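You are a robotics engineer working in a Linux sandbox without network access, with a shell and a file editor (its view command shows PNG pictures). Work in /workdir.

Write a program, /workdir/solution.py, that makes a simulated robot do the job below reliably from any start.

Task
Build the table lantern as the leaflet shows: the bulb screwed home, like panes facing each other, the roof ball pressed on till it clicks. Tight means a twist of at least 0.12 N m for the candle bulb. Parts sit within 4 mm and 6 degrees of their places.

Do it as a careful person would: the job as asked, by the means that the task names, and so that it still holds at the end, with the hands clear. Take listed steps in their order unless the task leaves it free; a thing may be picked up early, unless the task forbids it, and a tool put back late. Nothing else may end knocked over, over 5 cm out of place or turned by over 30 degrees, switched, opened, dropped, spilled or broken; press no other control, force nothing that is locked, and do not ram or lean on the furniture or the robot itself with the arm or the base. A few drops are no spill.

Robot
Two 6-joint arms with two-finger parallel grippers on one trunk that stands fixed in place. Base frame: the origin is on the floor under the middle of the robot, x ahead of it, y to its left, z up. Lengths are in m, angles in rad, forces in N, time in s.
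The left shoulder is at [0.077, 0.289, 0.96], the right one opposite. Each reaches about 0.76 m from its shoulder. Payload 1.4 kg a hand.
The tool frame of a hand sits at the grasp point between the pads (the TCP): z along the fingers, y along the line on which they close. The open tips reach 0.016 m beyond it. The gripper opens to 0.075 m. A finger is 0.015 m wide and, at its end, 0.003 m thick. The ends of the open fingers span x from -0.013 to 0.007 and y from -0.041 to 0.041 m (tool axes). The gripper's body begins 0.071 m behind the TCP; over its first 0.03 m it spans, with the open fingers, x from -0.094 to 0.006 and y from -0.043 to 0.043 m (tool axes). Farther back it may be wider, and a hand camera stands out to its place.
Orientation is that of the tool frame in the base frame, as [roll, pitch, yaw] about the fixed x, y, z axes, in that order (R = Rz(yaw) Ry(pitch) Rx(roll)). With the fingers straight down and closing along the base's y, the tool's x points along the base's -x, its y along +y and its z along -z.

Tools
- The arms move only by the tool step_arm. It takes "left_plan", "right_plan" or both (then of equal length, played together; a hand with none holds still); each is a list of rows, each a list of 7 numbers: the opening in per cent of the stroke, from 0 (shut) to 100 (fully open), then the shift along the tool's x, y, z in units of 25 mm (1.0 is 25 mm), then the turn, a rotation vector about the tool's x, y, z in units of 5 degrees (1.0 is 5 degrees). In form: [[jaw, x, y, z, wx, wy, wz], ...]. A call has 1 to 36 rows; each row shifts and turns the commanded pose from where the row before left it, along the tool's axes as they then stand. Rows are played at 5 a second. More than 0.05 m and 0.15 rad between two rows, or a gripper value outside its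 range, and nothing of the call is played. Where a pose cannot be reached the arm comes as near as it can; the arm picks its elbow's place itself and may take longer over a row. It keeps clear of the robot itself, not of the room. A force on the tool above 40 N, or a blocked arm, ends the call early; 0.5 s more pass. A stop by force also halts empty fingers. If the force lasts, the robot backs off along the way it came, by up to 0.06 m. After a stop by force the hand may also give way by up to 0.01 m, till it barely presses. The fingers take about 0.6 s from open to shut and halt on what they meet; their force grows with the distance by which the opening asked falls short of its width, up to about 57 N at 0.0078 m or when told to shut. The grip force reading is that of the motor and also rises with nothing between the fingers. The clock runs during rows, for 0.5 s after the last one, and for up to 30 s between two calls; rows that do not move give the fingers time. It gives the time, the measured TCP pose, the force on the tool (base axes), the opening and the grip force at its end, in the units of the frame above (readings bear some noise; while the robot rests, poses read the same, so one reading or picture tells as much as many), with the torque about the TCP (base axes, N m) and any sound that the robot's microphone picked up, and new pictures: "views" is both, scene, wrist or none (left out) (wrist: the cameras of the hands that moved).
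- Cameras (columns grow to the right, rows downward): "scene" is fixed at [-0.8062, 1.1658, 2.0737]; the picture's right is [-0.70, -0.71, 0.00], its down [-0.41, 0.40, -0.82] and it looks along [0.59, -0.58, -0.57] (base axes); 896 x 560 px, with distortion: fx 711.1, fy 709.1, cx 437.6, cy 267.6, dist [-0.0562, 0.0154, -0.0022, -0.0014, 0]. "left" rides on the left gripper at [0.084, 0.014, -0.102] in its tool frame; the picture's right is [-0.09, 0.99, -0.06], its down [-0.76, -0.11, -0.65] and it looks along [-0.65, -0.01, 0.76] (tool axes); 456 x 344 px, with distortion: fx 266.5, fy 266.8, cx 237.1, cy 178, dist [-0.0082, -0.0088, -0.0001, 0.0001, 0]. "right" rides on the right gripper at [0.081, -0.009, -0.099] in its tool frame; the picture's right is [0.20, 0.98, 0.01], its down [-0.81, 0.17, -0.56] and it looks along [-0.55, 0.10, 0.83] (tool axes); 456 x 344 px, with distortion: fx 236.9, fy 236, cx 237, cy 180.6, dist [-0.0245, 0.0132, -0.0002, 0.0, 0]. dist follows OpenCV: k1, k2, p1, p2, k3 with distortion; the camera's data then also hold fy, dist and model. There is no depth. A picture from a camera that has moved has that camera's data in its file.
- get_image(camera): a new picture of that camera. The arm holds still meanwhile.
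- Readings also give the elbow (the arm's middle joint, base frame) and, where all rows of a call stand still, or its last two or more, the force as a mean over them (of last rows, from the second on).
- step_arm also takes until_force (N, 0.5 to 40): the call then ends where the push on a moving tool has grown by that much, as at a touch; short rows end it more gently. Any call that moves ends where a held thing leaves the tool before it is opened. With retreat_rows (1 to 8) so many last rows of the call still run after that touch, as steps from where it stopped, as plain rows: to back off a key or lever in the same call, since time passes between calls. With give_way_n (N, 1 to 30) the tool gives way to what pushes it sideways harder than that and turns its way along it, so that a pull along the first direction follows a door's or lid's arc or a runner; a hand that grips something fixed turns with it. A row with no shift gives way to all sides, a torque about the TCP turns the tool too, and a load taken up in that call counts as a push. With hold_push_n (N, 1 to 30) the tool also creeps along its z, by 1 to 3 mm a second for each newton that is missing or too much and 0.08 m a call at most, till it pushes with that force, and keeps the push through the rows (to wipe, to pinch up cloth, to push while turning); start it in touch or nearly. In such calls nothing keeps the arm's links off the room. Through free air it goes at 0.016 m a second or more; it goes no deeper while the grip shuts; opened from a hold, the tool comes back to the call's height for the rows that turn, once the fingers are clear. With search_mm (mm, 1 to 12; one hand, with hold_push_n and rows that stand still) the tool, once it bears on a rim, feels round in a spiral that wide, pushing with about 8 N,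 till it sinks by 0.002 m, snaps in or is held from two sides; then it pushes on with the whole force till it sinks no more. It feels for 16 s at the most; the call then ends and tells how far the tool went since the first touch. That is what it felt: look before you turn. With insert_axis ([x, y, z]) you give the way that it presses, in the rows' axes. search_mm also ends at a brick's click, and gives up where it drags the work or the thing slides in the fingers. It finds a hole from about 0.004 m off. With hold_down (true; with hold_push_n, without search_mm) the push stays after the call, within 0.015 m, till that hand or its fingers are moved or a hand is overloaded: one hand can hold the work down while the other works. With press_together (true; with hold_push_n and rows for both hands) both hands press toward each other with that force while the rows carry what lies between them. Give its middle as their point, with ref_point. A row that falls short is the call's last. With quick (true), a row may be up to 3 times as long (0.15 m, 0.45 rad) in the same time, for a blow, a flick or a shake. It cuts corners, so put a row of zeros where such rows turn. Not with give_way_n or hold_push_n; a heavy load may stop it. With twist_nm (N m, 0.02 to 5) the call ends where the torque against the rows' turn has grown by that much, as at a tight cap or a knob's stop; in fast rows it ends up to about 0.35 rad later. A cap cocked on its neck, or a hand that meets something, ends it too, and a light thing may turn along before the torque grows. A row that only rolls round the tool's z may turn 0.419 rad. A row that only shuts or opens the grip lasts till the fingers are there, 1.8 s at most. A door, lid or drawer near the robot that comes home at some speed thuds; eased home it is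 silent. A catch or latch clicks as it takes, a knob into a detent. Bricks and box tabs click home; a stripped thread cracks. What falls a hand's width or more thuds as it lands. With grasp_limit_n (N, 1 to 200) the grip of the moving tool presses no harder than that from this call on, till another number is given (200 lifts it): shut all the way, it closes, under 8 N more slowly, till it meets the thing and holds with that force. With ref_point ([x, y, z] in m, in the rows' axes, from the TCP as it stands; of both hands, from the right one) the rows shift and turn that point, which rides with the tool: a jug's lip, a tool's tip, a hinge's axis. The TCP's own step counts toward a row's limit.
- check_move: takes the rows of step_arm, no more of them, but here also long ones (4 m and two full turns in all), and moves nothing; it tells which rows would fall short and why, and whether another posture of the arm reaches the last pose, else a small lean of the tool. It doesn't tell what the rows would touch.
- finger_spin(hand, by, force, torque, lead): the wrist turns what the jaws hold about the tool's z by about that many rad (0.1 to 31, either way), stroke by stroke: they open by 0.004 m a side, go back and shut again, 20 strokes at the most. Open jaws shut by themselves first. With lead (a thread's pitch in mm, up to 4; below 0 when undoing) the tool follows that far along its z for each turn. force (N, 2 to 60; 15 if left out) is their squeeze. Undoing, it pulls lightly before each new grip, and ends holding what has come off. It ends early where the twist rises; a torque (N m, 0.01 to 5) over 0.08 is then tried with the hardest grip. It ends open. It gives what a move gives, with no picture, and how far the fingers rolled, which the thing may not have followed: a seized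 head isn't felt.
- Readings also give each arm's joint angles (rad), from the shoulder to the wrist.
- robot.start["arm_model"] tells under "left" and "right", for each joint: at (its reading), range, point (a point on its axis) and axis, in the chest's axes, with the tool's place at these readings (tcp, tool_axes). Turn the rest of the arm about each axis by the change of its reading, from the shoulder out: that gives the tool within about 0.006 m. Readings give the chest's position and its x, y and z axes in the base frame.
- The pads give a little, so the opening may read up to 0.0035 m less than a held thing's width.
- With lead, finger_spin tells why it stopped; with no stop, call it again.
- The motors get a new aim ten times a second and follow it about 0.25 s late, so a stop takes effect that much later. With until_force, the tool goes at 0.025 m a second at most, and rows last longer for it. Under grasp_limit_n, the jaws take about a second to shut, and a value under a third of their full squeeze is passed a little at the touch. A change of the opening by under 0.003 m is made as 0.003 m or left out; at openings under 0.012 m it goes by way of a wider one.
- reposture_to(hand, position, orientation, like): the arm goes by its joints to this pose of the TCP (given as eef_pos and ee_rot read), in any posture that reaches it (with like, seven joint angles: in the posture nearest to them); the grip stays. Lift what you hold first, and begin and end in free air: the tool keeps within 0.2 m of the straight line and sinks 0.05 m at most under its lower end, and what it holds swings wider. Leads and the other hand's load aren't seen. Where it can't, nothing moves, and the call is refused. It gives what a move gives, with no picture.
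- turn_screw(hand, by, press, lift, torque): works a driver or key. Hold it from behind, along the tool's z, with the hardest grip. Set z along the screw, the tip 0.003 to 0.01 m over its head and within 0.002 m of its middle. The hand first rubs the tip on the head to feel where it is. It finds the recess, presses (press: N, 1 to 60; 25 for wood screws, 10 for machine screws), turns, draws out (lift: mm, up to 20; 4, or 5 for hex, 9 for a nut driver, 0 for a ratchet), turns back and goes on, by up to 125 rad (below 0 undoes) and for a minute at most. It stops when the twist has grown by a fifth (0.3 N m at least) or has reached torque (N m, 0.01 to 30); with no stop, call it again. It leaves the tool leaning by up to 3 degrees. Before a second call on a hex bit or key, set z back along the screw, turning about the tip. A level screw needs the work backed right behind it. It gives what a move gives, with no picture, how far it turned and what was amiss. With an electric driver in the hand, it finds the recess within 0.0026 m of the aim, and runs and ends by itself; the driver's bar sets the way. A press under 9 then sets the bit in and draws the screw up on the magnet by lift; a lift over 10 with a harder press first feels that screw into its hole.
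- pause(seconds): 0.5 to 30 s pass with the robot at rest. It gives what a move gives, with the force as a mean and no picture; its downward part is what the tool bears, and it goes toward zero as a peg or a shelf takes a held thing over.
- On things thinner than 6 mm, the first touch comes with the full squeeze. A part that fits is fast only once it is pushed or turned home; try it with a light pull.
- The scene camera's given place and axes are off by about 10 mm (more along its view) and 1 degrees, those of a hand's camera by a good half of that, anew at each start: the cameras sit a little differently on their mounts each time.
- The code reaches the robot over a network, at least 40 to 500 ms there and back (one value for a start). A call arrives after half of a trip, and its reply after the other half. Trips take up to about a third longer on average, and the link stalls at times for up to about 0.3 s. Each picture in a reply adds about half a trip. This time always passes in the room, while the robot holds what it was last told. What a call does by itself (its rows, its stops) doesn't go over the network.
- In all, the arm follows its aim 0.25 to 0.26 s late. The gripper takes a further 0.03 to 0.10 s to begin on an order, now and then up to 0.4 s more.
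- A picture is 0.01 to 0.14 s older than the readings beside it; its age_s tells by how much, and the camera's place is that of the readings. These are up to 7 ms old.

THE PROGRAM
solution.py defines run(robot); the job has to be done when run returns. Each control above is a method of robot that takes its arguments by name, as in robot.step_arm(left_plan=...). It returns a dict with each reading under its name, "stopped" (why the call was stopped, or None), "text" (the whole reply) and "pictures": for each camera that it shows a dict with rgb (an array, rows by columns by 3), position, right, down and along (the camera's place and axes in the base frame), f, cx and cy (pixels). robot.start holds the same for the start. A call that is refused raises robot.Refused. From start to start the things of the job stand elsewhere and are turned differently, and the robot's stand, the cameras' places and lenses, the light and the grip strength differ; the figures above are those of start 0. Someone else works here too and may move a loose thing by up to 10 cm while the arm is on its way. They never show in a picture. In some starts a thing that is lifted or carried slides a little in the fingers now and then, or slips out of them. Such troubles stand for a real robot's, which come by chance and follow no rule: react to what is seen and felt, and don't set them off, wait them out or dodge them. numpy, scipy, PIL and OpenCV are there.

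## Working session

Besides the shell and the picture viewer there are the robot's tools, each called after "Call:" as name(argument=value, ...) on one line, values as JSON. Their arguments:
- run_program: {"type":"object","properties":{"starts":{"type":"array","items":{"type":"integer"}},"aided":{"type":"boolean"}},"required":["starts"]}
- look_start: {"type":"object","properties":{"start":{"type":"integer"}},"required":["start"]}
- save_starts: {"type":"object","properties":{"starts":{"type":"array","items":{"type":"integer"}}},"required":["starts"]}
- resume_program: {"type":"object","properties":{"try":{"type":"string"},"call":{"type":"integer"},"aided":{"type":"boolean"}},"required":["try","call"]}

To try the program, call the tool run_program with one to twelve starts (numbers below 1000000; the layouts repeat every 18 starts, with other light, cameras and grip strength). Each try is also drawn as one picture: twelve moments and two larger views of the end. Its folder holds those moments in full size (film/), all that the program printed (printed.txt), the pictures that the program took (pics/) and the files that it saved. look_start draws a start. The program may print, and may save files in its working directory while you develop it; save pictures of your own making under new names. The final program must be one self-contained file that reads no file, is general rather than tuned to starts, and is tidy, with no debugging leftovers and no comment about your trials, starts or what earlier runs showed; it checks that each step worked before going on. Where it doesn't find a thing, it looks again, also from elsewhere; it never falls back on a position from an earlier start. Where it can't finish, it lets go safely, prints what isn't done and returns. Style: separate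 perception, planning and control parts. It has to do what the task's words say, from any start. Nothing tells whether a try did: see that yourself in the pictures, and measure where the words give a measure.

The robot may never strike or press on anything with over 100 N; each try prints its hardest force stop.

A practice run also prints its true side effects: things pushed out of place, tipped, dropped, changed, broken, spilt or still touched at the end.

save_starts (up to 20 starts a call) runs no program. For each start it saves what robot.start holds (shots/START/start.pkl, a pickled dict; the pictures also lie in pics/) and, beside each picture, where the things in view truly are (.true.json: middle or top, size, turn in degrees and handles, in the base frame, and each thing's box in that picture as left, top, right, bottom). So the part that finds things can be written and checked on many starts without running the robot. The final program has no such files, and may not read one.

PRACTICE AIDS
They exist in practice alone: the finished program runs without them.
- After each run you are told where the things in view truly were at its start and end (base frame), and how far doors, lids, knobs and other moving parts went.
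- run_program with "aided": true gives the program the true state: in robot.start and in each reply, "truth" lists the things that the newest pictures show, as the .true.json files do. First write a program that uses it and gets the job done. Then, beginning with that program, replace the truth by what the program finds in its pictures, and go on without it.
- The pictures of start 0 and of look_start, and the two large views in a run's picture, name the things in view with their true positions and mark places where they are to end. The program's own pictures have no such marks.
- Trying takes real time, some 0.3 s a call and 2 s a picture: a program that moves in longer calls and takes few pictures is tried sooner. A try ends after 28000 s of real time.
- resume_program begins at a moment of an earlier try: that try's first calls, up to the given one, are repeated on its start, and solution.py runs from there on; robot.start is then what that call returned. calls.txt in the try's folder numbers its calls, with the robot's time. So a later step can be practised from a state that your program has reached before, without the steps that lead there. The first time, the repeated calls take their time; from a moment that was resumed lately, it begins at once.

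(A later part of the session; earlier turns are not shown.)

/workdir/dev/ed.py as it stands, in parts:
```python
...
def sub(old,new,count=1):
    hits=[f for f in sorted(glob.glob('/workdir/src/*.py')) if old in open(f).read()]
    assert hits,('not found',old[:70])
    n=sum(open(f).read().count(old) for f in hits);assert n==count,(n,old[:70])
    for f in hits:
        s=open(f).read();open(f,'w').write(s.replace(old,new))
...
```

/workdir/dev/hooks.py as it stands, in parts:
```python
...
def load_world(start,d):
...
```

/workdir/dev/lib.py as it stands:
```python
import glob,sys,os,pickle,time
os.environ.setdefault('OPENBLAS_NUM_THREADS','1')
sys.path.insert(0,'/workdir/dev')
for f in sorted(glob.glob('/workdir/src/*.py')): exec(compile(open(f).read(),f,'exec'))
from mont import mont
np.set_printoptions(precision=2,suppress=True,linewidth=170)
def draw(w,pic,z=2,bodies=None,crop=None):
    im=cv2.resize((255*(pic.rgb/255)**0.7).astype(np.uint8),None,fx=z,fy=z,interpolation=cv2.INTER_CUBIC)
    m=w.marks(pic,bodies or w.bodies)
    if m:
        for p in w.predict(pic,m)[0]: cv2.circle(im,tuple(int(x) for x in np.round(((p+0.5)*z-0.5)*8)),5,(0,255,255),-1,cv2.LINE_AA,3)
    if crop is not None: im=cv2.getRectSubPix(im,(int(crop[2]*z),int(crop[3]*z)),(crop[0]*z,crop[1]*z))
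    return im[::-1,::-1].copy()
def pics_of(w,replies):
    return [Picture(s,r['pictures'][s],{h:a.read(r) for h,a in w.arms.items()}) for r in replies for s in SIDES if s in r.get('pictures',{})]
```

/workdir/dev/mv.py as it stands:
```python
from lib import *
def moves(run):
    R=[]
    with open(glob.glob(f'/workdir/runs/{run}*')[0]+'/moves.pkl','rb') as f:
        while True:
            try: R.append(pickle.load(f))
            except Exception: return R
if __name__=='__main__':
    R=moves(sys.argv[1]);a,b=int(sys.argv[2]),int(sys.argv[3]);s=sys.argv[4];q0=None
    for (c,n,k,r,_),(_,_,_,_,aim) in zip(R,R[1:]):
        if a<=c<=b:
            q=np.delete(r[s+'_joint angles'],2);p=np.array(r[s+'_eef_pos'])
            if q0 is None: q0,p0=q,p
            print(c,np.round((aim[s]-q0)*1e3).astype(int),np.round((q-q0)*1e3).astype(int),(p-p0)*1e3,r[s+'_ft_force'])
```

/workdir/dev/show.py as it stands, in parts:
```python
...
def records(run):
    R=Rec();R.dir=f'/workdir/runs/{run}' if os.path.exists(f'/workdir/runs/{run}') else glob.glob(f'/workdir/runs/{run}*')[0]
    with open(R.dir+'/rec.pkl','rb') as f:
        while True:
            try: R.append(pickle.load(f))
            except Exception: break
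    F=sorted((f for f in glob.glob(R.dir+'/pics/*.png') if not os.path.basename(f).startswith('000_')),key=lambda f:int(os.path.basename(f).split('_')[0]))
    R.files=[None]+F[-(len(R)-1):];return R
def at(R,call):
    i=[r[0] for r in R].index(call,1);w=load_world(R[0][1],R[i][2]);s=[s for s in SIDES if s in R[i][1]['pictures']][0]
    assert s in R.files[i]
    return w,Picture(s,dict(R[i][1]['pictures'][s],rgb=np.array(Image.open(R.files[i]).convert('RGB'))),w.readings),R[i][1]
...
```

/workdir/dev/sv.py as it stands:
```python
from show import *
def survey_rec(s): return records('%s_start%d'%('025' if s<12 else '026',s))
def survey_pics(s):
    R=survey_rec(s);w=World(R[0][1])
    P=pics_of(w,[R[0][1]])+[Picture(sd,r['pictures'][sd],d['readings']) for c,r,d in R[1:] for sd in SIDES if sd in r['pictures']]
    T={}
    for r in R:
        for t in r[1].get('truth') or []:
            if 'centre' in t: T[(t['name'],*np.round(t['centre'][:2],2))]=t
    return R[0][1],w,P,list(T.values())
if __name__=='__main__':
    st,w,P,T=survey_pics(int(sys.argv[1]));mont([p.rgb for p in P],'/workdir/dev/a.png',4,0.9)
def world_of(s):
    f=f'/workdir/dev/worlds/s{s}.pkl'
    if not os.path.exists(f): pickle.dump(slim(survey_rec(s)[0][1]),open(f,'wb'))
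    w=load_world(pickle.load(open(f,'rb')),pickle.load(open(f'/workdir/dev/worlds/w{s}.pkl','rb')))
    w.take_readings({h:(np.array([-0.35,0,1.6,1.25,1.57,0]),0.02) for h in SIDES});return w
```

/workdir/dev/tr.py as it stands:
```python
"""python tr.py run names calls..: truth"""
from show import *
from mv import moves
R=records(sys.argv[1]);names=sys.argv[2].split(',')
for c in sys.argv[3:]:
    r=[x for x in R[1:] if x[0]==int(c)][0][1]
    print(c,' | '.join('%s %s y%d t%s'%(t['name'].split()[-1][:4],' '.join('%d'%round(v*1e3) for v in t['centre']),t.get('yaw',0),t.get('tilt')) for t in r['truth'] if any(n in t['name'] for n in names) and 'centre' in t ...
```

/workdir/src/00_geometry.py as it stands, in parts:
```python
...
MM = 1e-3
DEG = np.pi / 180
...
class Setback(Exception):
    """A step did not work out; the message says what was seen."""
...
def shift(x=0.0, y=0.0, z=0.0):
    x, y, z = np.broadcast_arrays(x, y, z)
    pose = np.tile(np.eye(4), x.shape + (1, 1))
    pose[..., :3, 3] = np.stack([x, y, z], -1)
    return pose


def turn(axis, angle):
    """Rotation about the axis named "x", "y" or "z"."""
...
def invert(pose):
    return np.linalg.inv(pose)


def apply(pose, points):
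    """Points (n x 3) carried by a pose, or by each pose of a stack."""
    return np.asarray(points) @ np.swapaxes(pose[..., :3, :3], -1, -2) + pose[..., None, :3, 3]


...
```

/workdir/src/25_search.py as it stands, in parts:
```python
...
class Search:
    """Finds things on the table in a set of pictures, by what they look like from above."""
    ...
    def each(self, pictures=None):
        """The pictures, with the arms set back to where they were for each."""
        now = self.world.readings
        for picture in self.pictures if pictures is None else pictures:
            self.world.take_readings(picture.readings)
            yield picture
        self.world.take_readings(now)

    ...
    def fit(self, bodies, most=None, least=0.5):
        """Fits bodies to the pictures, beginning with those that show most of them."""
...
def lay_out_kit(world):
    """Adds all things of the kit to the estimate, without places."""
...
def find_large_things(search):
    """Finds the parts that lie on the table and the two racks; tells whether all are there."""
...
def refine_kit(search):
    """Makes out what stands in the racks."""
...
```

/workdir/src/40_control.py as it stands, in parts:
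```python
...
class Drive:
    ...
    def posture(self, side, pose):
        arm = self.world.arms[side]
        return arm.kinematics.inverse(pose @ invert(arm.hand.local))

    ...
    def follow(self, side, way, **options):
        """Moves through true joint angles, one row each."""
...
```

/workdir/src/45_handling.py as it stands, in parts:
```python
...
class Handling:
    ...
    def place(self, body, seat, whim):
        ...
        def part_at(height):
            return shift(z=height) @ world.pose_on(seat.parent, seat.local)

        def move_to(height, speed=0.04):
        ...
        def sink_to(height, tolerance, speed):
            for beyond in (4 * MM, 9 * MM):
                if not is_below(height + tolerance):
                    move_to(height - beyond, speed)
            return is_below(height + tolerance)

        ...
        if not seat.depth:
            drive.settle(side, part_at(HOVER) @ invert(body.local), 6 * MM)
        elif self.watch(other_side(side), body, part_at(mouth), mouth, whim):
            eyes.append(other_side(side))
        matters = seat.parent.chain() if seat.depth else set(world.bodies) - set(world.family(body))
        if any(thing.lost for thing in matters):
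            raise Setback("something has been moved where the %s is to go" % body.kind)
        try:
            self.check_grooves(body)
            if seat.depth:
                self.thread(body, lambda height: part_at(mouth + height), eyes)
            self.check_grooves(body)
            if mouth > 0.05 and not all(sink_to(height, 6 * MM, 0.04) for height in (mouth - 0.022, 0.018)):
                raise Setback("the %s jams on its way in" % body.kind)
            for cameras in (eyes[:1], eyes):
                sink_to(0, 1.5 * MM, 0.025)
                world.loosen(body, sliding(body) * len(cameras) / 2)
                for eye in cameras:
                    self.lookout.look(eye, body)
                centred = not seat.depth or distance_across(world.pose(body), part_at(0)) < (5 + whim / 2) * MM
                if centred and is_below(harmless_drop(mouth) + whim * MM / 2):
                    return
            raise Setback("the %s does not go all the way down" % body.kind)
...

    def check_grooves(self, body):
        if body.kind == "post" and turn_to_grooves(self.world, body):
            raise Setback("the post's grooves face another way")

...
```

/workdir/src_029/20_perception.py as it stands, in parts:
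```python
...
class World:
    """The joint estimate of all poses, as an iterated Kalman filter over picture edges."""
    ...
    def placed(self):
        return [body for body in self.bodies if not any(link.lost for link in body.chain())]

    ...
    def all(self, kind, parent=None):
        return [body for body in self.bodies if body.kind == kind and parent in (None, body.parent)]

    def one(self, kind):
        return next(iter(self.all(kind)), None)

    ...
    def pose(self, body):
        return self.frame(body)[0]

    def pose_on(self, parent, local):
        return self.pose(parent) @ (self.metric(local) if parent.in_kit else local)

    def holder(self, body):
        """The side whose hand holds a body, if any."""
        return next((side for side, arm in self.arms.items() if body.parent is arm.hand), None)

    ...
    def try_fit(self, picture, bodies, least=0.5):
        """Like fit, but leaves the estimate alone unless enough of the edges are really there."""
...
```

```bash
cd /workdir && grep "SITS post\|PRESS\|pressed\|push" runs/030_start53/log.txt | cut -c1-170 | sed 's/  */ /g'; cd dev; python tr.py 030_start53 grooved 311 515; cat spy.py | sed -n 15,80p | cut -c1-260
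```

```text
[229] SITS post True [-0.4 -0.3 0.1 0.1 -0.1 0.9] TRUTH [0.439, 0.091, 0.822] est-true [-5. -5. -2.] yaw -141.0 tilt 0
[261] SITS post True [ 1.2 -0.8 -0.5 -0.1 -0. 0. ] TRUTH [0.458, 0.242, 0.822] est-true [-3. -6. -3.] yaw 39.0 tilt 0
[298] SITS post True [ 0. -0.4 -0.3 -0.1 0.2 1.5] TRUTH [0.373, 0.175, 0.822] est-true [-5. -4. -2.] yaw 129.0 tilt 0
[342] SITS post True [-0.4 0.2 -0.2 -0.2 0.1 0.3] TRUTH [0.554, 0.278, 0.814] est-true [-4. -7. -5.] yaw -126.0 tilt 0
[382] SITS post True [ 1. 0.4 -0.4 0.3 -0.2 0.4] TRUTH [0.524, 0.157, 0.822] est-true [-4. -6. -4.] yaw -51.0 tilt 0
311 post 439 91 822 y-141 t0 | post 458 242 822 y39 t0 | post 373 175 822 y129 t0 | post 673 191 814 y-126 t0
515 post 440 91 822 y-142 t0 | post 457 242 822 y39 t0 | post 373 175 822 y128 t0 | post 524 158 822 y-52 t0
_observe=observe
def observe(w,p,focus=()):
    old={b:b.local for b in focus};m=_observe(w,p,focus)
    with open('aft.pkl','ab') as o: pickle.dump((CALLS[0],dict(dump_world(w),cov=None)),o)
    say('look',p.side[0],'scen %.2f/%d'%pooled([v for b,v in m.items() if b not in focus]),*['%s %.2f/%d d%s'%(b.kind,*m[b],vec(w.metric(invert(old[b])@b.local) if b.parent.in_kit else invert(old[b])@b.local)) for b in focus],*['LOST:'+b.kind for b in w.bodies
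_choose=Search.choose
def choose(self,body,poses,*a,**k):
    self.notes=[];r=_choose(self,body,poses,*a,**k)
    if 'rack' not in body.parent.kind or body.origin: say('choose',body.kind,*self.notes,'->',round(r,1),vec(self.world.pose(body)))
    return r
Search.choose=choose
after(Search,'fit',lambda s,r,*a,**k:s.__dict__.setdefault('notes',[]).append('%.2f'%r[0]))
after(Handling,'reach_around',lambda s,r,b,side,g,*a:say('grasp err',vec(invert(pose_to_grasp(s.world,b)@g.pose)@s.drive.tool(side)),truth_of(s.drive.robot,s.world,b)),
      lambda s,b,side,g,*a:say('REACH',b.kind,side,'cost %.1f'%g.cost,vec(g.pose),'tilt',tl(s.world.pose(b)@g.pose),'w %.1f'%(g.width*1e3)))
after(Handling,'check_hold',lambda s,r,b,*a:say('in hand',vec(b.local@b.grasp.pose)))
after(Handling,'place',lambda s,r,b,seat,*a:say('lowered',vec(invert(s.world.pose_on(*seat[:2]))@s.world.pose(b))),lambda s,b,seat,*a:say('PLACE',b.kind,'on',seat.parent.kind,vec(s.world.pose_on(*seat[:2]))))
after(Handling,'thread',lambda s,r,b,at,*a:say('threaded',vec(invert(at(0))@s.world.pose(b)),b.grooves if b.kind=='post' else ''))
after(Handling,'sits',lambda s,r,b,seat,*a:say('SITS',b.kind,r,vec(invert(s.world.pose_on(*seat[:2]))@s.world.pose(b)),truth_of(s.drive.robot,s.world,b)))
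after(Lookout,'survey',lambda s,r:say('scale %.3f'%(s.world.scale*1e3),*[a.errors[0]/DEG for a in s.world.arms.values()],[p.colour for p in s.world.all('pane')]))
_sb=Setback.__init__
def sb(self,*a): say('SETBACK',*a);_sb(self,*a)
Setback.__init__=sb
def checkpoint(job,name,step):
    d=job.drive;names=[n for n,_ in Job.steps(job)]+[name];i=names.index(name)
    pickle.dump(dict(call=CALLS[0],t=d.reply['t'],step=i,start=job.first,world=dump_world(job.world),drive={k:v for k,v in d.__dict__.items() if k not in('robot','world','reply')}),open('ck%d.pkl'%i,'wb'));say('STEP',i,name,'cpu %.0f'%time.process_time())
after(Job,'persist',None,checkpoint)
def run(robot):
    spy=Spy(robot);c=None
    if CK and robot.start['t']>0:
        c=min([pickle.loads(zlib.decompress(base64.b64decode(k))) for k in CK],key=lambda c:abs(c['t']-robot.start['t']));spy.start=c['start'];CALLS[0]=c['call']
    job=Job(spy);job.first=slim(spy.start)
    steps=list(job.steps())
    if c:
        job.world.__dict__.update(load_world(c['start'],c['world']).__dict__);job.drive.__dict__.update(c['drive']);job.drive.reply=robot.start
    job.steps=lambda:steps[c['step'] if c else 0:LAST]
    spy.world=job.world;spy.drive=job.drive
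    with open('rec.pkl','wb') as o: pickle.dump((CALLS[0],job.first,dump_world(job.world)),o)
    try: job.run()
    except Exception: say(traceback.format_exc());print('CRASH')
after(Drive,'send',None,lambda s,side,aims,**k:say('POKE') if sys._getframe(2).f_code.co_name=='stroke' and sys._getframe(2).f_locals['bottom']<0 else None)
import sys
```

```bash
cd /workdir && cat src/00_geometry.py | sed -n 1,125p; sed -n '/^class Body/,$p' src/20_perception.py
```

```text
"""Builds the table lantern with two arms, guided by the hand cameras.

The file has five parts: geometry, part shapes, perception, planning and control; the job itself
comes last. Perception fits edge models of the parts to the pictures and keeps one joint estimate
of the parts' poses, the kit's size and the errors of the arms' own readings.
"""
import functools
import itertools
import re
from collections import namedtuple

import cv2
import numpy as np
from numpy.linalg import norm
from scipy.optimize import linear_sum_assignment
from scipy.spatial import ConvexHull, cKDTree
from scipy.spatial.transform import Rotation

MM = 1e-3
DEG = np.pi / 180
QUARTER = np.pi / 2
SIDES = ("left", "right")
UP = np.array([0.0, 0.0, 1.0])


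class Setback(Exception):
    """A step did not work out; the message says what was seen."""


def other_side(side):
    return SIDES[side == "left"]


# ==================================================================================================
# Geometry. Poses are 4 x 4 matrices; most functions also take stacks of them.
# ==================================================================================================

def shift(x=0.0, y=0.0, z=0.0):
    x, y, z = np.broadcast_arrays(x, y, z)
    pose = np.tile(np.eye(4), x.shape + (1, 1))
    pose[..., :3, 3] = np.stack([x, y, z], -1)
    return pose


def turn(axis, angle):
    """Rotation about the axis named "x", "y" or "z"."""
    i, j = {"x": (1, 2), "y": (2, 0), "z": (0, 1)}[axis]
    pose = np.tile(np.eye(4), np.shape(angle) + (1, 1))
    pose[..., i, i] = pose[..., j, j] = np.cos(angle)
    pose[..., j, i] = np.sin(angle)
    pose[..., i, j] = -np.sin(angle)
    return pose


def make_pose(rotation, position):
    pose = shift(*position)
    pose[:3, :3] = Rotation.from_matrix(rotation).as_matrix()
    return pose


def invert(pose):
    return np.linalg.inv(pose)


def apply(pose, points):
    """Points (n x 3) carried by a pose, or by each pose of a stack."""
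    return np.asarray(points) @ np.swapaxes(pose[..., :3, :3], -1, -2) + pose[..., None, :3, 3]


def to_local(pose, point):
    return (point - pose[:3, 3]) @ pose[:3, :3]


def from_vector(vector):
    pose = shift(*vector[:3])
    pose[:3, :3] = cv2.Rodrigues(np.array(vector[3:], float))[0]
    return pose


def to_vector(pose):
    return np.r_[pose[:3, 3], Rotation.from_matrix(pose[:3, :3]).as_rotvec()]


def adjoint(pose):
    """Maps a small motion in a pose's own axes to the same motion about the base's origin."""
    rotation, (x, y, z) = pose[:3, :3], pose[:3, 3]
    matrix = np.zeros((6, 6))
    matrix[:3, :3] = matrix[3:, 3:] = rotation
    matrix[:3, 3:] = np.array([[0, -z, y], [z, 0, -x], [-y, x, 0]]) @ rotation
    return matrix


def unit(vectors):
    return vectors / (norm(vectors, axis=-1, keepdims=True) + 1e-12)


def distance(a, b):
    return norm((a - b)[..., :3, 3], axis=-1)


def distance_across(a, b):
    """How far two poses are apart, seen from above."""
    return norm((a - b)[..., :2, 3], axis=-1)


def yaw_of(pose):
    return np.arctan2(pose[..., 1, 0], pose[..., 0, 0])


def lean_of(pose):
    return np.arccos(np.clip(pose[..., 2, 2], -1, 1))


def wrap(angle, period=2 * np.pi):
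    return (angle + period / 2) % period - period / 2


def grid(*axes):
    """All combinations of the given values, as one flat array for each argument."""
    return [values.ravel() for values in np.meshgrid(*axes, indexing="ij")]


def attitude(heading, tilt):
    """Tool orientation: the fingers lean by tilt from straight down toward the heading."""
    return turn("z", heading) @ turn("y", np.pi - np.asarray(tilt))
class Body:
    """A rigid thing whose pose is kept relative to a parent: in kit mm on a part, else in m."""

    def __init__(self, kind, parent, local, slots):
        self.kind, self.parent, self.local, self.slots = kind, parent, local, slots
        self.shape = SHAPES[kind]
        self.in_kit = kind not in ("table", "hand", "camera", "finger+", "finger-")
        self.colour, self.lost = None, False
        self.depth = SLOT_DEPTH if parent and "rack" in parent.kind else 0      # how deep it sits
        self.grooves = np.array([0, 0, 0.1, 0.1])       # a post's evidence for a groove on each face
        self.seated = self.fast = False
        self.origin = self.grasp = None                 # where from and how it was last taken

    def chain(self):
        return [self] + (self.parent.chain() if self.parent else [])


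class ArmModel:
    """An arm's readings and what is known of their errors: offset, sag and backlash per joint."""

    SPREAD = np.array([[1.4, 0.8, 0.8, 3.0, 1.7, 2.4],
                       [0.0, 0.6, 0.6, 2.5, 2.0, 2.0],
                       [0.13, 0.05, 0.05, 0.1, 0.13, 0.16]]) * DEG

    def __init__(self, world, side, start):
        self.kinematics = Kinematics(start["arm_model"][side], np.round(start["chest position"], 3))
        self.errors = np.array([np.zeros(6), [0, 1.5, 0.1, 5, 3.5, 2], np.zeros(6)]) * DEG
        self.slots = world.new_slots(self.SPREAD.ravel())
        self.hand = world.add("hand", None, np.eye(4), spread(0.2, 0.2, 0.03, 0.03))
        self.fingers = [world.add(kind, self.hand, np.eye(4), spread(0.1, 0.1, 0.05, 0.05))
                        for kind in ("finger+", "finger-")]
        data = start["pictures"][side]
        camera = make_pose(np.c_[data["right"], data["down"], data["along"]], data["position"])
        tool = make_pose(Rotation.from_euler("xyz", start[side + "_ee_rot"]).as_matrix(),
                         start[side + "_eef_pos"])
        self.camera = world.add("camera", self.hand, invert(tool) @ camera, spread(5, 9, 0.4, 0.4))
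        self.side, self.joints, self.levers, self.width = side, np.zeros(6), np.zeros(6), 0.0

    def read(self, reply):
        """Joint angles, refined by the finer reading of the tool's position, and the opening."""
        joints = np.delete(reply[self.side + "_joint angles"], 2)
        position = self.kinematics.forward(joints)[:3, 3]
        jacobian = self.kinematics.jacobian(joints, position)[:3]
        miss = reply[self.side + "_eef_pos"] - position
        joints += np.linalg.solve(jacobian.T @ jacobian + 0.1 * np.eye(6), jacobian.T @ miss)
        return joints, reply[self.side + "_gripper_width"]

    def levers_at(self, joints):
        middle = apply(self.kinematics.forward(joints), [(-0.04, 0, -0.11)])[0]
        return -self.kinematics.jacobian(joints, middle)[2]

    def true_joints(self):
        return self.joints + self.errors[0] + self.errors[1] * self.levers + self.errors[2]

    def reading_for(self, true_joints):
        levers = self.levers_at(true_joints - self.errors[0])
        return true_joints - self.errors[0] - self.errors[1] * levers - self.errors[2]

    def room(self, true_joints):
        return self.kinematics.room(true_joints - self.errors[0])


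def spread(across, up, lean, yaw):
    """Standard deviations of a pose, from mm and degrees."""
    return np.array([across * MM, across * MM, up * MM, lean * DEG, lean * DEG, yaw * DEG])


Marks = namedtuple("Marks", "body points steps weights")
Match = namedtuple("Match", "share amount")


class World:
    """The joint estimate of all poses, as an iterated Kalman filter over picture edges."""

    def __init__(self, start):
        self.scale = MM
        self.covariance = np.array([[0.05 ** 2]])
        self.bodies, self.cache = [], {}
        self.arms = {side: ArmModel(self, side, start) for side in SIDES}
        self.table = self.add("table", None, shift(z=0.74), spread(0, 12, 0.1, 0))
        self.ground = np.zeros((0, 2))      # points of the table on which the kit was found
        self.readings = {}
        self.take_readings({side: arm.read(start) for side, arm in self.arms.items()})
        self.prior = self.covariance.copy()

    # ---- Book-keeping

    def new_slots(self, deviations):
        count = len(self.covariance)
        self.covariance = np.pad(self.covariance, (0, len(deviations)))
        slots = np.arange(count, len(self.covariance))
        self.covariance[slots, slots] = np.square(deviations)
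        self.cache = {}
        return slots

    def add(self, kind, parent, local, deviations):
        self.bodies.append(Body(kind, parent, local, self.new_slots(deviations)))
        return self.bodies[-1]

    def placed(self):
        return [body for body in self.bodies if not any(link.lost for link in body.chain())]

    def note_ground(self, body):
        """Where a thing stands, there is table."""
        corners = apply(self.pose(body), np.concatenate(body.shape.corners) * self.scale)
        points = np.r_[self.ground, corners[:, :2]]
        self.ground = points[ConvexHull(points).vertices]

    def family(self, body):
        return [other for other in self.bodies if body in other.chain()]

    def all(self, kind, parent=None):
        return [body for body in self.bodies if body.kind == kind and parent in (None, body.parent)]

    def one(self, kind):
        return next(iter(self.all(kind)), None)

    def reset_spreads(self, deviations_of):
        """Keeps the estimate but forgets how well it is known."""
        self.covariance = np.pad(self.prior, (0, len(self.covariance) - len(self.prior)))
        for body in self.bodies:
            if body.in_kit:
                self.loosen(body, deviations_of(body))

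    def loosen(self, body, deviations):
        """Allows for an unseen motion of a body: in its parent's axes, and about the TCP if it is held."""
        axes = invert(body.local)
        if not self.holder(body):
            axes[:3, 3] = UP * BALL_MIDDLE * self.scale * (body.kind == "ball")
        lever = adjoint(axes) * deviations
        self.covariance[np.ix_(body.slots, body.slots)] += lever @ lever.T

    def put(self, body, parent, local, deviations):
        body.parent, body.local, body.lost, self.cache = parent, local, False, {}
        self.covariance[body.slots, :] = self.covariance[:, body.slots] = 0
        self.loosen(body, deviations)

    def hand_over(self, body, parent):
        """Lets a body ride on another parent from now on, keeping what is known of its pose."""
        pose, before = self.frame(body)
        body.parent, body.local = parent, invert(self.pose(parent)) @ pose
        body.local[:3, 3] /= self.scale if parent.in_kit else 1
        self.cache = {}
        change = np.eye(len(self.covariance))
        change[body.slots] += adjoint(invert(pose)) @ (before - self.frame(body)[1])
        self.covariance = change @ self.covariance @ change.T

    def take_readings(self, readings):
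        for side, (joints, width) in readings.items():
            arm = self.arms[side]
            moved = np.minimum(abs(joints - arm.joints) / 0.004, 1) ** 2
            kept = np.ones(len(self.covariance))
            kept[arm.slots[12:]] = np.sqrt(1 - moved)
            self.covariance *= np.outer(kept, kept)
            self.covariance[arm.slots[12:], arm.slots[12:]] += moved * arm.SPREAD[2] ** 2
            arm.errors[2] *= abs(joints - arm.joints).max() < 0.3
            if abs(joints - arm.joints).max() > 0.1:
                self.put(arm.hand, None, np.eye(4), spread(0.3, 0.3, 0.03, 0.03))
            for finger, sign in zip(arm.fingers, (1, -1)):
                self.put(finger, arm.hand, shift(y=sign * width / 2), spread(0.3, 0.3, 0.1, 0.1))
            arm.joints, arm.width, arm.levers = joints, width, arm.levers_at(joints)
        self.readings = readings

    def snapshot(self):
        return (self.scale, self.covariance.copy(), [(b, b.parent, b.local, b.lost) for b in self.bodies],
                [arm.errors.copy() for arm in self.arms.values()])

    def restore(self, snapshot):
        self.scale, covariance, places, errors = snapshot
        self.covariance, self.cache = covariance.copy(), {}
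        self.bodies = [place[0] for place in places]
        for body, *place in places:
            body.parent, body.local, body.lost = place
        for arm, error in zip(self.arms.values(), errors):
            arm.errors = error.copy()

    # ---- Poses and their derivatives

    def unit_of(self, body):
        return self.scale if body.in_kit else MM

    def table_height(self, x, y):
        return self.table.local[2, 3] + self.table.local[2, 0] * x + self.table.local[2, 1] * y

    def metric(self, local):
        """A pose in kit mm as a pose in m."""
        pose = local.copy()
        pose[..., :3, 3] *= self.scale
        return pose

    def pose(self, body):
        return self.frame(body)[0]

    def pose_on(self, parent, local):
        return self.pose(parent) @ (self.metric(local) if parent.in_kit else local)

    def holder(self, body):
        """The side whose hand holds a body, if any."""
        return next((side for side, arm in self.arms.items() if body.parent is arm.hand), None)

    def lies_loose(self, body):
        return body.in_kit and not body.depth and not self.holder(body)

    def mover(self, body):
        """The held or loose thing with which a body moves as one."""
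        return next((link for link in body.chain() if self.holder(link) or self.lies_loose(link)), None)

    def held_by(self, side):
        return next((body for body in self.bodies if body.in_kit and self.holder(body) == side), None)

    def frame(self, body):
        """A body's pose, and its motion about the base's origin for a change of each unknown."""
        if body not in self.cache:
            pose, motion, local = np.eye(4), np.zeros((6, len(self.covariance))), body.local
            if body.parent:
                pose, motion = self.frame(body.parent)
                motion = motion.copy()
                if body.parent.in_kit:
                    local = self.metric(local)
                    motion[:3, 0] += pose[:3, :3] @ local[:3, 3]
            for arm in self.arms.values():
                if body is arm.hand:
                    pose = arm.kinematics.forward(arm.true_joints())
                    screws = arm.kinematics.screws(arm.true_joints())
                    motion[:, arm.slots] = np.c_[screws, screws * arm.levers, screws]
            motion[:, body.slots] = adjoint(pose @ local)
            self.cache[body] = pose @ local, motion
        return self.cache[body]

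    def correct(self, change):
        self.scale *= np.exp(change[0])
        for body in self.bodies:
            body.local = self.moved(body, change[body.slots])
        for arm in self.arms.values():
            arm.errors = arm.errors + change[arm.slots].reshape(3, 6)
        self.cache = {}

    def moved(self, body, vector):
        on_part = body.parent and body.parent.in_kit
        return body.local @ from_vector(np.r_[vector[:3] / (self.scale if on_part else 1), vector[3:]])

    def view_of(self, picture):
        return self.pose(self.arms[picture.side].camera)

    def unhidden(self, eye, points, ignore=()):
        """Which of these points have nothing known in front of them."""
        seen = np.ones(len(points), bool)
        for body in self.placed():
            if body.shape.solids and body not in ignore and seen.any():
                pose, size = self.pose(body), self.unit_of(body)
                seen[seen] = ~body.shape.hides(to_local(pose, points[seen]) / size,
                                               to_local(pose, eye) / size, -0.7 if body.in_kit else 2)
        return seen

    def visible(self, picture, points, ignore=()):
        view = self.view_of(picture)
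        seen = picture.shows(apply(invert(view), points))
        seen[seen] = self.unhidden(view[:3, 3], points[seen], ignore)
        return seen

    def marks(self, picture, bodies):
        """The visible edge points of each body, in its own axes."""
        arm, view = self.arms[picture.side], self.view_of(picture)
        marks = []
        for own in (True, False):
            group = [body for body in bodies if (body in arm.fingers) == own]
            outlines = [body.shape.outline(to_local(self.pose(body), view[:3, 3]) / self.unit_of(body))
                        for body in group]
            points = [apply(self.pose(body), outline[0] * self.unit_of(body))
                      for body, outline in zip(group, outlines)]
            seen = self.visible(picture, np.concatenate(points + [np.zeros((0, 3))]),
                                self.family(arm.hand)[:3] if own else ())
            for body, outline in zip(group, outlines):
                keep, seen = seen[:len(outline[0])], seen[len(outline[0]):]
                if keep.any():
                    marks.append(Marks(body, *(values[keep] for values in outline)))
        return marks

    def predict(self, picture, marks):
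        """Pixels, normals and weights of the marks, and each pixel's change with the unknowns."""
        view, view_motion = self.frame(self.arms[picture.side].camera)
        to_view = invert(view)
        results = []
        for body, points, steps, weights in marks:
            pose, motion = self.frame(body)
            pose, size = to_view @ pose, self.unit_of(body)
            spots = apply(pose, points * size)
            pixels = picture.project(spots)
            along = picture.project(apply(pose, (points + 0.1 * steps) * size)) - pixels
            lens = np.zeros((len(spots), 2, 3))
            lens[:, [0, 1], [0, 1]] = 1
            lens[:, :, 2] = -spots[:, :2] / spots[:, 2:]
            lens *= (picture.focal / spots[:, 2:])[:, :, None]
            per_motion = np.concatenate([lens, np.cross(spots[:, None], lens)], 2)
            slopes = per_motion.reshape(-1, 6) @ (adjoint(to_view) @ (motion - view_motion))
            slopes[:, 0] += body.in_kit * (lens * (spots - pose[:3, 3])[:, None]).sum(2).ravel()
            results.append((pixels, unit(along[:, ::-1] * (-1, 1)),
                            weights * np.minimum(2 * norm(along, axis=1), 1.5),
                            slopes.reshape(len(spots), 2, -1)))
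        return [np.concatenate(values) for values in zip(*results)]

    # ---- Fitting

    def align(self, picture, marks):
        """Searches along the three most uncertain ways in which the marks can move together."""
        pixels, normals, weights, slopes = self.predict(picture, marks)
        every = slice(None, None, len(pixels) // 160 + 1)
        pixels, normals, weights, slopes = pixels[every], normals[every], weights[every], slopes[every]
        across = (slopes * normals[:, :, None]).sum(1)
        variances, ways = np.linalg.eigh(across @ self.covariance @ across.T)
        sizes = np.sqrt(np.maximum(variances[-3:], 1e-9) / len(pixels))
        if len(pixels) < 8 or sizes.max() < 1:
            return np.zeros(len(self.covariance))
        modes = self.covariance @ across.T @ ways[:, -3:] / (sizes * np.sqrt(len(pixels)))
        trials = np.array(grid(*[np.linspace(-3, 3, 2 * int(min(size, 14) * 2) + 1) * (size >= 0.5)
                                 for size in sizes])).T
        trials = trials[norm(trials, axis=1) < 3.3]
        moves = (slopes @ modes).reshape(-1, 3).T.astype(np.float32)
        wanted = (doubled(normals) * weights[:, None]).ravel() / weights.sum()
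        scores = []
        for chunk in np.array_split(trials.astype(np.float32), len(trials) // 4000 + 1):
            spots = (chunk @ moves).reshape(len(chunk), -1, 2) + pixels.astype(np.float32)
            scores.append(cv2.remap(picture.grain, spots, None, cv2.INTER_NEAREST)
                          .reshape(len(chunk), -1) @ wanted)
        return modes @ trials[np.argmax(np.concatenate(scores) - 0.004 * (trials ** 2).sum(1))]

    def fit(self, picture, bodies):
        """Fits bodies to a picture and takes the result into the estimate."""
        marks = self.marks(picture, bodies)
        if not marks:
            return {}
        total = self.align(picture, marks)
        self.correct(total)
        identity = np.eye(len(total))
        for blurs in ((4, 3), (2.5, 2), (1.5, 1), (0.7, 0.6))[0 if total.any() else 2:]:
            if blurs[0] in (4, 1.5) and total.any():
                marks = self.marks(picture, bodies) or marks
            pixels, normals, weights, slopes = self.predict(picture, marks)
            across = (slopes * normals[:, :, None]).sum(1)
            offsets, strengths = picture.edges_across(pixels, normals, 2 * blurs[0] + 1)
            step = np.zeros(len(total))
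            for blur in np.repeat(blurs, 2):
                misses = offsets - (across @ step)[:, None]
                belief = strengths / (1 + (misses / blur) ** 2) ** 2
                chosen = np.arange(len(pixels)), belief.argmax(1)
                weighted = across.T * (weights * belief[chosen] / (0.6 + blur) ** 2)
                information = weighted @ across
                gain = np.linalg.solve(identity + self.covariance @ information, self.covariance)
                step = gain @ (weighted @ offsets[chosen] + information @ total) - total
            self.correct(step)
            total = total + step
        self.covariance = (gain + gain.T) / 2
        hits = weights * ((abs(misses) < 0.9) & (strengths > 0.3)).any(1)
        ends = np.cumsum([len(mark.points) for mark in marks])[:-1]
        return {mark.body: Match(hit.sum() / (weight.sum() + 1e-9), weight.sum())
                for mark, hit, weight in zip(marks, np.split(hits, ends), np.split(weights, ends))}

    def try_fit(self, picture, bodies, least=0.5):
        """Like fit, but leaves the estimate alone unless enough of the edges are really there."""
        before = self.snapshot()
        matches = self.fit(picture, bodies)
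        whole = pooled(matches.values())
        if whole.share < least or whole.amount < 6:
            self.restore(before)
        return matches


def pooled(matches):
    amount = sum(match.amount for match in matches)
    return Match(sum(match.share * match.amount for match in matches) / (amount + 1e-9), amount)
```

```bash
cd /workdir/dev && cat > tilt.py <<'E'
from show import *
for d in sorted(glob.glob('/workdir/runs/'+sys.argv[1]+'_start*')):
    out=[]
    for i in (1,2,3,5,7,9,11,14):
        try: c=pickle.load(open(d+'/ck%d.pkl'%i,'rb'))
        except: continue
        w=load_world(c['start'],c['world']);out.append('%5.2f,%5.2f'%tuple(w.pose(w.one('plinth'))[:2,2]/DEG))
    print(d[-2:],' '.join(out),'| sag',*[np.round(a.errors[1,1:4]/DEG,1) for a in w.arms.values()])
E
python tilt.py 030
```

```text
36  0.25, 0.02  0.46, 0.11  0.52, 0.09  0.66, 0.10  0.70, 0.09  0.76, 0.04  0.79, 0.05  0.83, 0.05 | sag [1.  0.3 6.4] [1.5 0.1 4.2]
38  0.27,-0.07  0.38,-0.10  0.47,-0.12  0.58,-0.06  0.62,-0.05  0.63,-0.04  0.64,-0.01  0.67, 0.01 | sag [1.  0.1 3.7] [ 1.1 -0.3  5.9]
40  0.16,-0.04  0.33,-0.05  0.46,-0.07  0.58,-0.01  0.61,-0.01  0.67, 0.00  0.69, 0.00  0.72,-0.01 | sag [ 1.3 -0.3  5.5] [ 1.2 -0.   4.4]
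41  0.24,-0.05  0.30,-0.09  0.40,-0.03  0.58, 0.05  0.62, 0.08  0.67, 0.12  0.67, 0.14  0.69, 0.14 | sag [0.5 1.2 4.8] [ 1.6 -0.3  3.1]
42  0.21, 0.06  0.40, 0.10  0.49, 0.05  0.59, 0.06  0.62, 0.06  0.67, 0.05  0.66, 0.06  0.69, 0.04 | sag [ 1.2 -0.6  5.8] [1.5 0.3 6. ]
44  0.24,-0.03  0.31,-0.08  0.39,-0.07  0.44,-0.02  0.48,-0.01  0.53, 0.01  0.55, 0.01  0.57, 0.03 | sag [1.1 0.2 3.7] [1.4 0.  4.9]
45  0.25, 0.10  0.42, 0.08  0.49, 0.04  0.54, 0.07  0.59, 0.06  0.68, 0.05  0.75, 0.05  0.80, 0.04 | sag [ 1.4 -0.3  4.8] [ 1.2 -0.2  4. ]
46  0.24, 0.01  0.34,-0.02  0.38, 0.01  0.42, 0.02  0.46, 0.04  0.52, 0.04  0.56, 0.05  0.60, 0.04 | sag [ 1.2 -0.6  7. ] [ 2.1 -0.5  4.3]
48  0.26,-0.12  0.38,-0.23  0.49,-0.26  0.53,-0.23  0.58,-0.24  0.59,-0.24  0.61,-0.24  0.63,-0.26 | sag [ 2.3 -0.2  3.2] [ 1.4 -0.   4.3]
50  0.33,-0.03  0.81, 0.02  1.05,-0.06  1.15,-0.07  1.21,-0.05  1.26,-0.07  1.35,-0.01  1.36,-0.02 | sag [ 1.4 -0.1  2.5] [1.2 0.3 4.2]
51  0.08, 0.04  0.19,-0.00  0.34,-0.00  0.40, 0.03  0.40, 0.04  0.40, 0.04  0.40, 0.07  0.40, 0.07 | sag [ 1.7 -0.2  6.9] [ 1.8 -0.3  5.1]
53  0.20, 0.07  0.29, 0.12  0.40, 0.13  0.52, 0.12  0.64, 0.09  0.79, 0.10  0.85, 0.06 | sag [ 1.6 -0.8  4.9] [1.5 0.5 6. ]
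```

```bash
cd /workdir/dev && cat t10.py; cat replay.py; cat ed.py; cat lib.py | head -20
```

```text
from sv import *
LOG=[]
_fit=Search.fit
def fit(self,bodies,*a,**k):
    m=_fit(self,bodies,*a,**k)
    if bodies[0].kind=='pane rack': LOG.append('%.2f'%m[0])
    return m
Search.fit=fit
def L(): 
    s=' '.join(LOG);LOG.clear();return s
for s in sys.argv[1:]:
    t0=time.time()
    if s.isdigit():
        st,w,P,T=survey_pics(int(s));P=[P[i] for i in (2,3,9,10,8,15,13,6,4,11,5,12,7,14,0,1)]
    else:
        R=records(s);w=World(R[0][1]);P=[at(R,r[0])[1] for r in R[1:11]];P=[p for a in zip(P[:5],P[5:]) for p in a];T=list({(t['name'],*t['centre'][:2]):t for r in R[1:11] for t in r[1]['truth'] if 'centre' in t}.values())
    S=Search(w,P)
    for p in S.each(P[:4]): w.try_fit(p,w.arms[p.side].fingers)
    lay_out_kit(w);ok=find_large_things(S);l=L();refine_kit(S);L()
    ball=w.one('ball');locate(S,ball)
    tp=np.array([t['centre'] for t in T if t['name']=='lantern pane']);e=[]
    for b in w.all('pane'):
        c=w.pose_on(b,shift(z=58))[:3,3];e.append((c-tp[norm(tp-c,axis=1).argmin()])@w.pose(b.parent)[:3,0]*1e3)
    print(s,ok,'%.0fs'%(time.time()-t0),np.round(e),[(turn_to_grooves(w,b),round(yaw_of(b.local)/QUARTER)%4,round(groove_certainty(b).min(),1))[1:] for b in w.all("post")],"%.2f"%S.fit([b for b in w.bodies if b.in_kit]).share,ball.lost)
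    if s.isdigit(): pickle.dump(dump_world(w),open(f'/workdir/dev/worlds/w{s}.pkl','wb'))
"""python replay.py run kind width cols first last [shown calls...]: observe again with the present code"""
from show import *
R=records(sys.argv[1]);ims=[];W=float(sys.argv[3]);a,z=int(sys.argv[5]),int(sys.argv[6]);shown=list(map(int,sys.argv[7:]))
calls=[r[0] for r in R[1:] if a<=r[0]<=z];w=at(R,calls[0])[0]
b=next((b for b in w.all(sys.argv[2]) if w.holder(b)),w.one(sys.argv[2]));w.loosen(b,sliding(b))
for c in calls:
    w0,p,r=after_at(R,c);w.take_readings(p.readings);w.loosen(b,sliding(b)/5);m=observe(w,p,[b])
    par,poses,depth=ASSEMBLY[b.kind];rel=lambda w,b:invert(w.pose_on(w.one(par),poses[0]))@w.pose(b)
    e,e0=rel(w,b),rel(w0,w0.bodies[w.bodies.index(b)])
    print(c,p.side[0],'%.2f/%d'%m[b],'new',np.round(e[:3,3]*1e3,1),'lean %.0f'%(lean_of(e)/DEG),'old',np.round(e0[:3,3]*1e3,1),'%.0f'%(lean_of(e0)/DEG))
    if c in shown:
        px=p.project(apply(invert(w.view_of(p))@w.pose(b),[np.concatenate(b.shape.corners).mean(0)*w.scale*0.3]))[0]
        im=draw(w,p,400/W,bodies=w.placed(),crop=[*px,W,W]);cv2.putText(im,'%d %s'%(c,p.side),(5,20),0,0.6,(255,255,0),2);ims.append(im)
if ims: mont(ims,'/workdir/dev/a.png',int(sys.argv[4]),1,rot=False)
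import glob
def sub(old,new,count=1):
    hits=[f for f in sorted(glob.glob('/workdir/src/*.py')) if old in open(f).read()]
    assert hits,('not found',old[:70])
    n=sum(open(f).read().count(old) for f in hits);assert n==count,(n,old[:70])
    for f in hits:
        s=open(f).read();open(f,'w').write(s.replace(old,new))
def between(a,b,new):
    """replace from the start of a up to (not including) b; b=None: end of file"""
    hits=[f for f in sorted(glob.glob('/workdir/src/*.py')) if a in open(f).read()];assert len(hits)==1,(hits,a)
    s=open(hits[0]).read();assert s.count(a)==1,a;i=s.index(a);j=s.index(b,i+len(a)) if b else len(s);open(hits[0],'w').write(s[:i]+new+s[j:])
import glob,sys,os,pickle,time
os.environ.setdefault('OPENBLAS_NUM_THREADS','1')
sys.path.insert(0,'/workdir/dev')
for f in sorted(glob.glob('/workdir/src/*.py')): exec(compile(open(f).read(),f,'exec'))
from mont import mont
np.set_printoptions(precision=2,suppress=True,linewidth=170)
def draw(w,pic,z=2,bodies=None,crop=None):
    im=cv2.resize((255*(pic.rgb/255)**0.7).astype(np.uint8),None,fx=z,fy=z,interpolation=cv2.INTER_CUBIC)
    m=w.marks(pic,bodies or w.bodies)
    if m:
        for p in w.predict(pic,m)[0]: cv2.circle(im,tuple(int(x) for x in np.round(((p+0.5)*z-0.5)*8)),5,(0,255,255),-1,cv2.LINE_AA,3)
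    if crop is not None: im=cv2.getRectSubPix(im,(int(crop[2]*z),int(crop[3]*z)),(crop[0]*z,crop[1]*z))
    return im[::-1,::-1].copy()
def pics_of(w,replies):
    return [Picture(s,r['pictures'][s],{h:a.read(r) for h,a in w.arms.items()}) for r in replies for s in SIDES if s in r.get('pictures',{})]
```

```bash
cd /workdir/dev && cat > t18.py <<'E'
from sv import *
for s in sys.argv[2:]:
  for tilt in map(float,sys.argv[1].split(',')):
    R=records(s);w=World(R[0][1]);P=[at(R,r[0])[1] for r in R[1:11]];P=[p for a in zip(P[:5],P[5:]) for p in a];T=list({(t['name'],*t['centre'][:2]):t for r in R[1:11] for t in r[1]['truth'] if 'centre' in t}.values())
    for k in w.table.slots[3:5]: w.covariance[k,k]=w.prior[k,k]=(tilt*DEG)**2
    S=Search(w,P)
    for p in S.each(P[:4]): w.try_fit(p,w.arms[p.side].fingers)
    lay_out_kit(w);ok=find_large_things(S);refine_kit(S)
    E=[]
    for b in w.bodies:
        if b.kind in('post','plinth','frame','roof'):
            k=np.concatenate(b.shape.corners);c=apply(w.pose(b),[(k.min(0)+k.max(0))/2*w.scale])[0];E.append(min((c-t['centre'] for t in T if b.kind in t['name']),key=norm))
    sd=np.sqrt(np.diag(w.covariance)[w.table.slots[3:5]])/DEG
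    print(s,tilt,ok,'tilt',w.table.local[:2,2]/DEG,'sd',sd,'err',np.mean(E,0)*1e3,np.std(E,0)*1e3,"%.3f"%S.fit([b for b in w.placed() if b.in_kit]).share,flush=True)
E
(python t18.py 0.1,1 030_start36 030_start50 030_start44 > o1.txt & python t18.py 0.1,1 030_start51 030_start53 030_start48 > o2.txt; wait; cat o1.txt o2.txt)
```

```text
030_start36 0.1 True tilt [0.25 0.02] sd [0.08 0.09] err [-4.54  8.63  1.75] [4.33 1.88 0.3 ] 0.897
030_start36 1.0 True tilt [1.13 0.1 ] sd [0.16 0.24] err [-6.75  8.89 -2.82] [4.32 2.07 1.38] 0.896
030_start50 0.1 True tilt [ 0.33 -0.03] sd [0.08 0.09] err [ 0.52 -6.49  0.1 ] [2.55 1.64 0.43] 0.891
030_start50 1.0 True tilt [ 1.43 -0.02] sd [0.14 0.24] err [-1.08 -4.81 -6.53] [2.53 1.27 1.72] 0.894
030_start44 0.1 True tilt [ 0.24 -0.03] sd [0.09 0.09] err [-4.1   2.3   1.62] [0.91 0.63 0.38] 0.888
030_start44 1.0 True tilt [1.29 0.15] sd [0.2  0.29] err [-6.38  3.36 -2.27] [1.2  0.61 1.68] 0.882
030_start51 0.1 True tilt [0.07 0.03] sd [0.08 0.09] err [4.43 7.2  2.22] [2.85 2.1  0.2 ] 0.904
030_start51 1.0 True tilt [0.52 0.12] sd [0.15 0.23] err [2.48 7.19 0.15] [2.96 2.09 0.89] 0.906
030_start53 0.1 True tilt [0.2  0.07] sd [0.09 0.09] err [-5.27 -6.25  2.08] [0.83 1.26 0.56] 0.883
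030_start53 1.0 True tilt [1.18 0.03] sd [0.16 0.26] err [-9.06 -8.53 -3.19] [1.48 1.91 2.38] 0.883
030_start48 0.1 True tilt [ 0.27 -0.11] sd [0.09 0.09] err [  2.13 -13.9    1.2 ] [2.85 4.6  0.59] 0.930
030_start48 1.0 True tilt [ 1.25 -0.05] sd [0.17 0.26] err [  0.51 -13.6   -6.37] [3.15 4.79 2.96] 0.927
```

```bash
cd /workdir/dev && cat > e1.py <<'E'
from ed import *
sub("""            return shift(z=height) @ world.pose_on(seat.parent, seat.local)
""","""            return shift(*height * world.pose(seat.parent)[:3, 2]) @ world.pose_on(seat.parent, seat.local)
""")
sub("""            self.check_grooves(body)
            if mouth > 0.05 and not all(sink_to(height, 6 * MM, 0.04) for height in (mouth - 0.022, 0.018)):
                raise Setback("the %s jams on its way in" % body.kind)
""","""            self.check_grooves(body)
            if mouth > 0.05:
                entered = sink_to(mouth - 0.022, 6 * MM, 0.04)
                self.wiggle(body, part_at(mouth - 0.022 * entered))
                if not (entered and sink_to(0.018, 6 * MM, 0.04)):
                    raise Setback("the %s jams on its way in" % body.kind)
""")
sub("""    def check_grooves(self, body):
""","""    def wiggle(self, pane, pose):
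        \"\"\"Swivels a pane a little, so that an edge that rides on a post's face drops into the groove.\"\"\"
        side, swings = self.world.holder(pane), 5 * DEG * np.sin(np.linspace(0, 2 * np.pi, 17))
        self.drive.follow(side, self.drive.posture(side, pose @ turn("z", swings) @ invert(pane.local)))

    def check_grooves(self, body):
""")
sub("""                entered = sink_to(mouth - 0.022, 6 * MM, 0.04)
                self.wiggle(body, part_at(mouth - 0.022 * entered))
                if not (entered and sink_to(0.018, 6 * MM, 0.04)):
""","""                entered = sink_to(mouth - 0.022, 6 * MM, 0.04) and self.wiggle(body, part_at(mouth - 0.026))
                if not (entered and sink_to(0.018, 6 * MM, 0.04)):
""")
sub("""        self.drive.follow(side, self.drive.posture(side, pose @ turn("z", swings) @ invert(pane.local)))
""","""        return self.drive.follow(side, self.drive.posture(side, pose @ turn("z", swings) @ invert(pane.local)))
""")
E
python e1.py; cd ..; grep "ball" runs/030_start40/log.txt | cut -c1-200 | sed 's/  */ /g' | head -8; cd dev; python tr.py 030_start40 "roof ball" 594; python show.py 030_start40 2 0.6 594 598
```

```text
[23] choose ball 0.57 0.51 0.47 0.40 0.46 0.52 0.63 0.89 0.73 0.58 0.55 0.55 0.59 0.56 0.54 0.61 0.53 0.49 0.70 -> 21.9 [ 624.4 -256.6 747.1 -99.3 36.2 107.8]
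[588] STEP 13 pressing the roof ball on cpu 95
[592] look r scen 0.91/246 LOST:ball
[595] look r scen 1.00/34 LOST:ball
[598] look r scen 0.97/90 LOST:ball
[598] choose ball 0.36 0.32 0.31 0.37 0.34 0.34 0.53 0.86 0.65 0.41 0.43 0.38 0.27 0.31 0.33 0.38 0.43 0.41 0.37 -> 51.8 [ 623.8 -258.4 740.4 -101.3 33.4 110.9]
[598] SETBACK neither arm can bring the ball to its place
[600] look r scen 0.92/243 LOST:ballTraceback (most recent call last):
  File "/workdir/dev/tr.py", line 6, in <module>
    r=[x for x in R[1:] if x[0]==int(c)][0][1]
      ~~~~~~~~~~~~~~~~~~~~~~~~~~~~~~~~~~^^^
IndexError: list index out of range
Traceback (most recent call last):
  File "/workdir/dev/show.py", line 30, in <module>
    c,*rest=a.split(':');raw=c[-1]=='r';w,p,r=(at if c[-1]=='b' else after_at)(R,int(c.rstrip('rb')))
                                              ~~~~~~~~~~~~~~~~~~~~~~~~~~~~~~~~^^^^^^^^^^^^^^^^^^^^^^^
  File "/workdir/dev/show.py", line 19, in after_at
    w,p,r=at(R,call)
          ~~^^^^^^^^
  File "/workdir/dev/show.py", line 15, in at
    i=[r[0] for r in R].index(call,1);w=load_world(R[0][1],R[i][2]);s=[s for s in SIDES if s in R[i][1]['pictures']][0]
ValueError: 594 is not in list
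```

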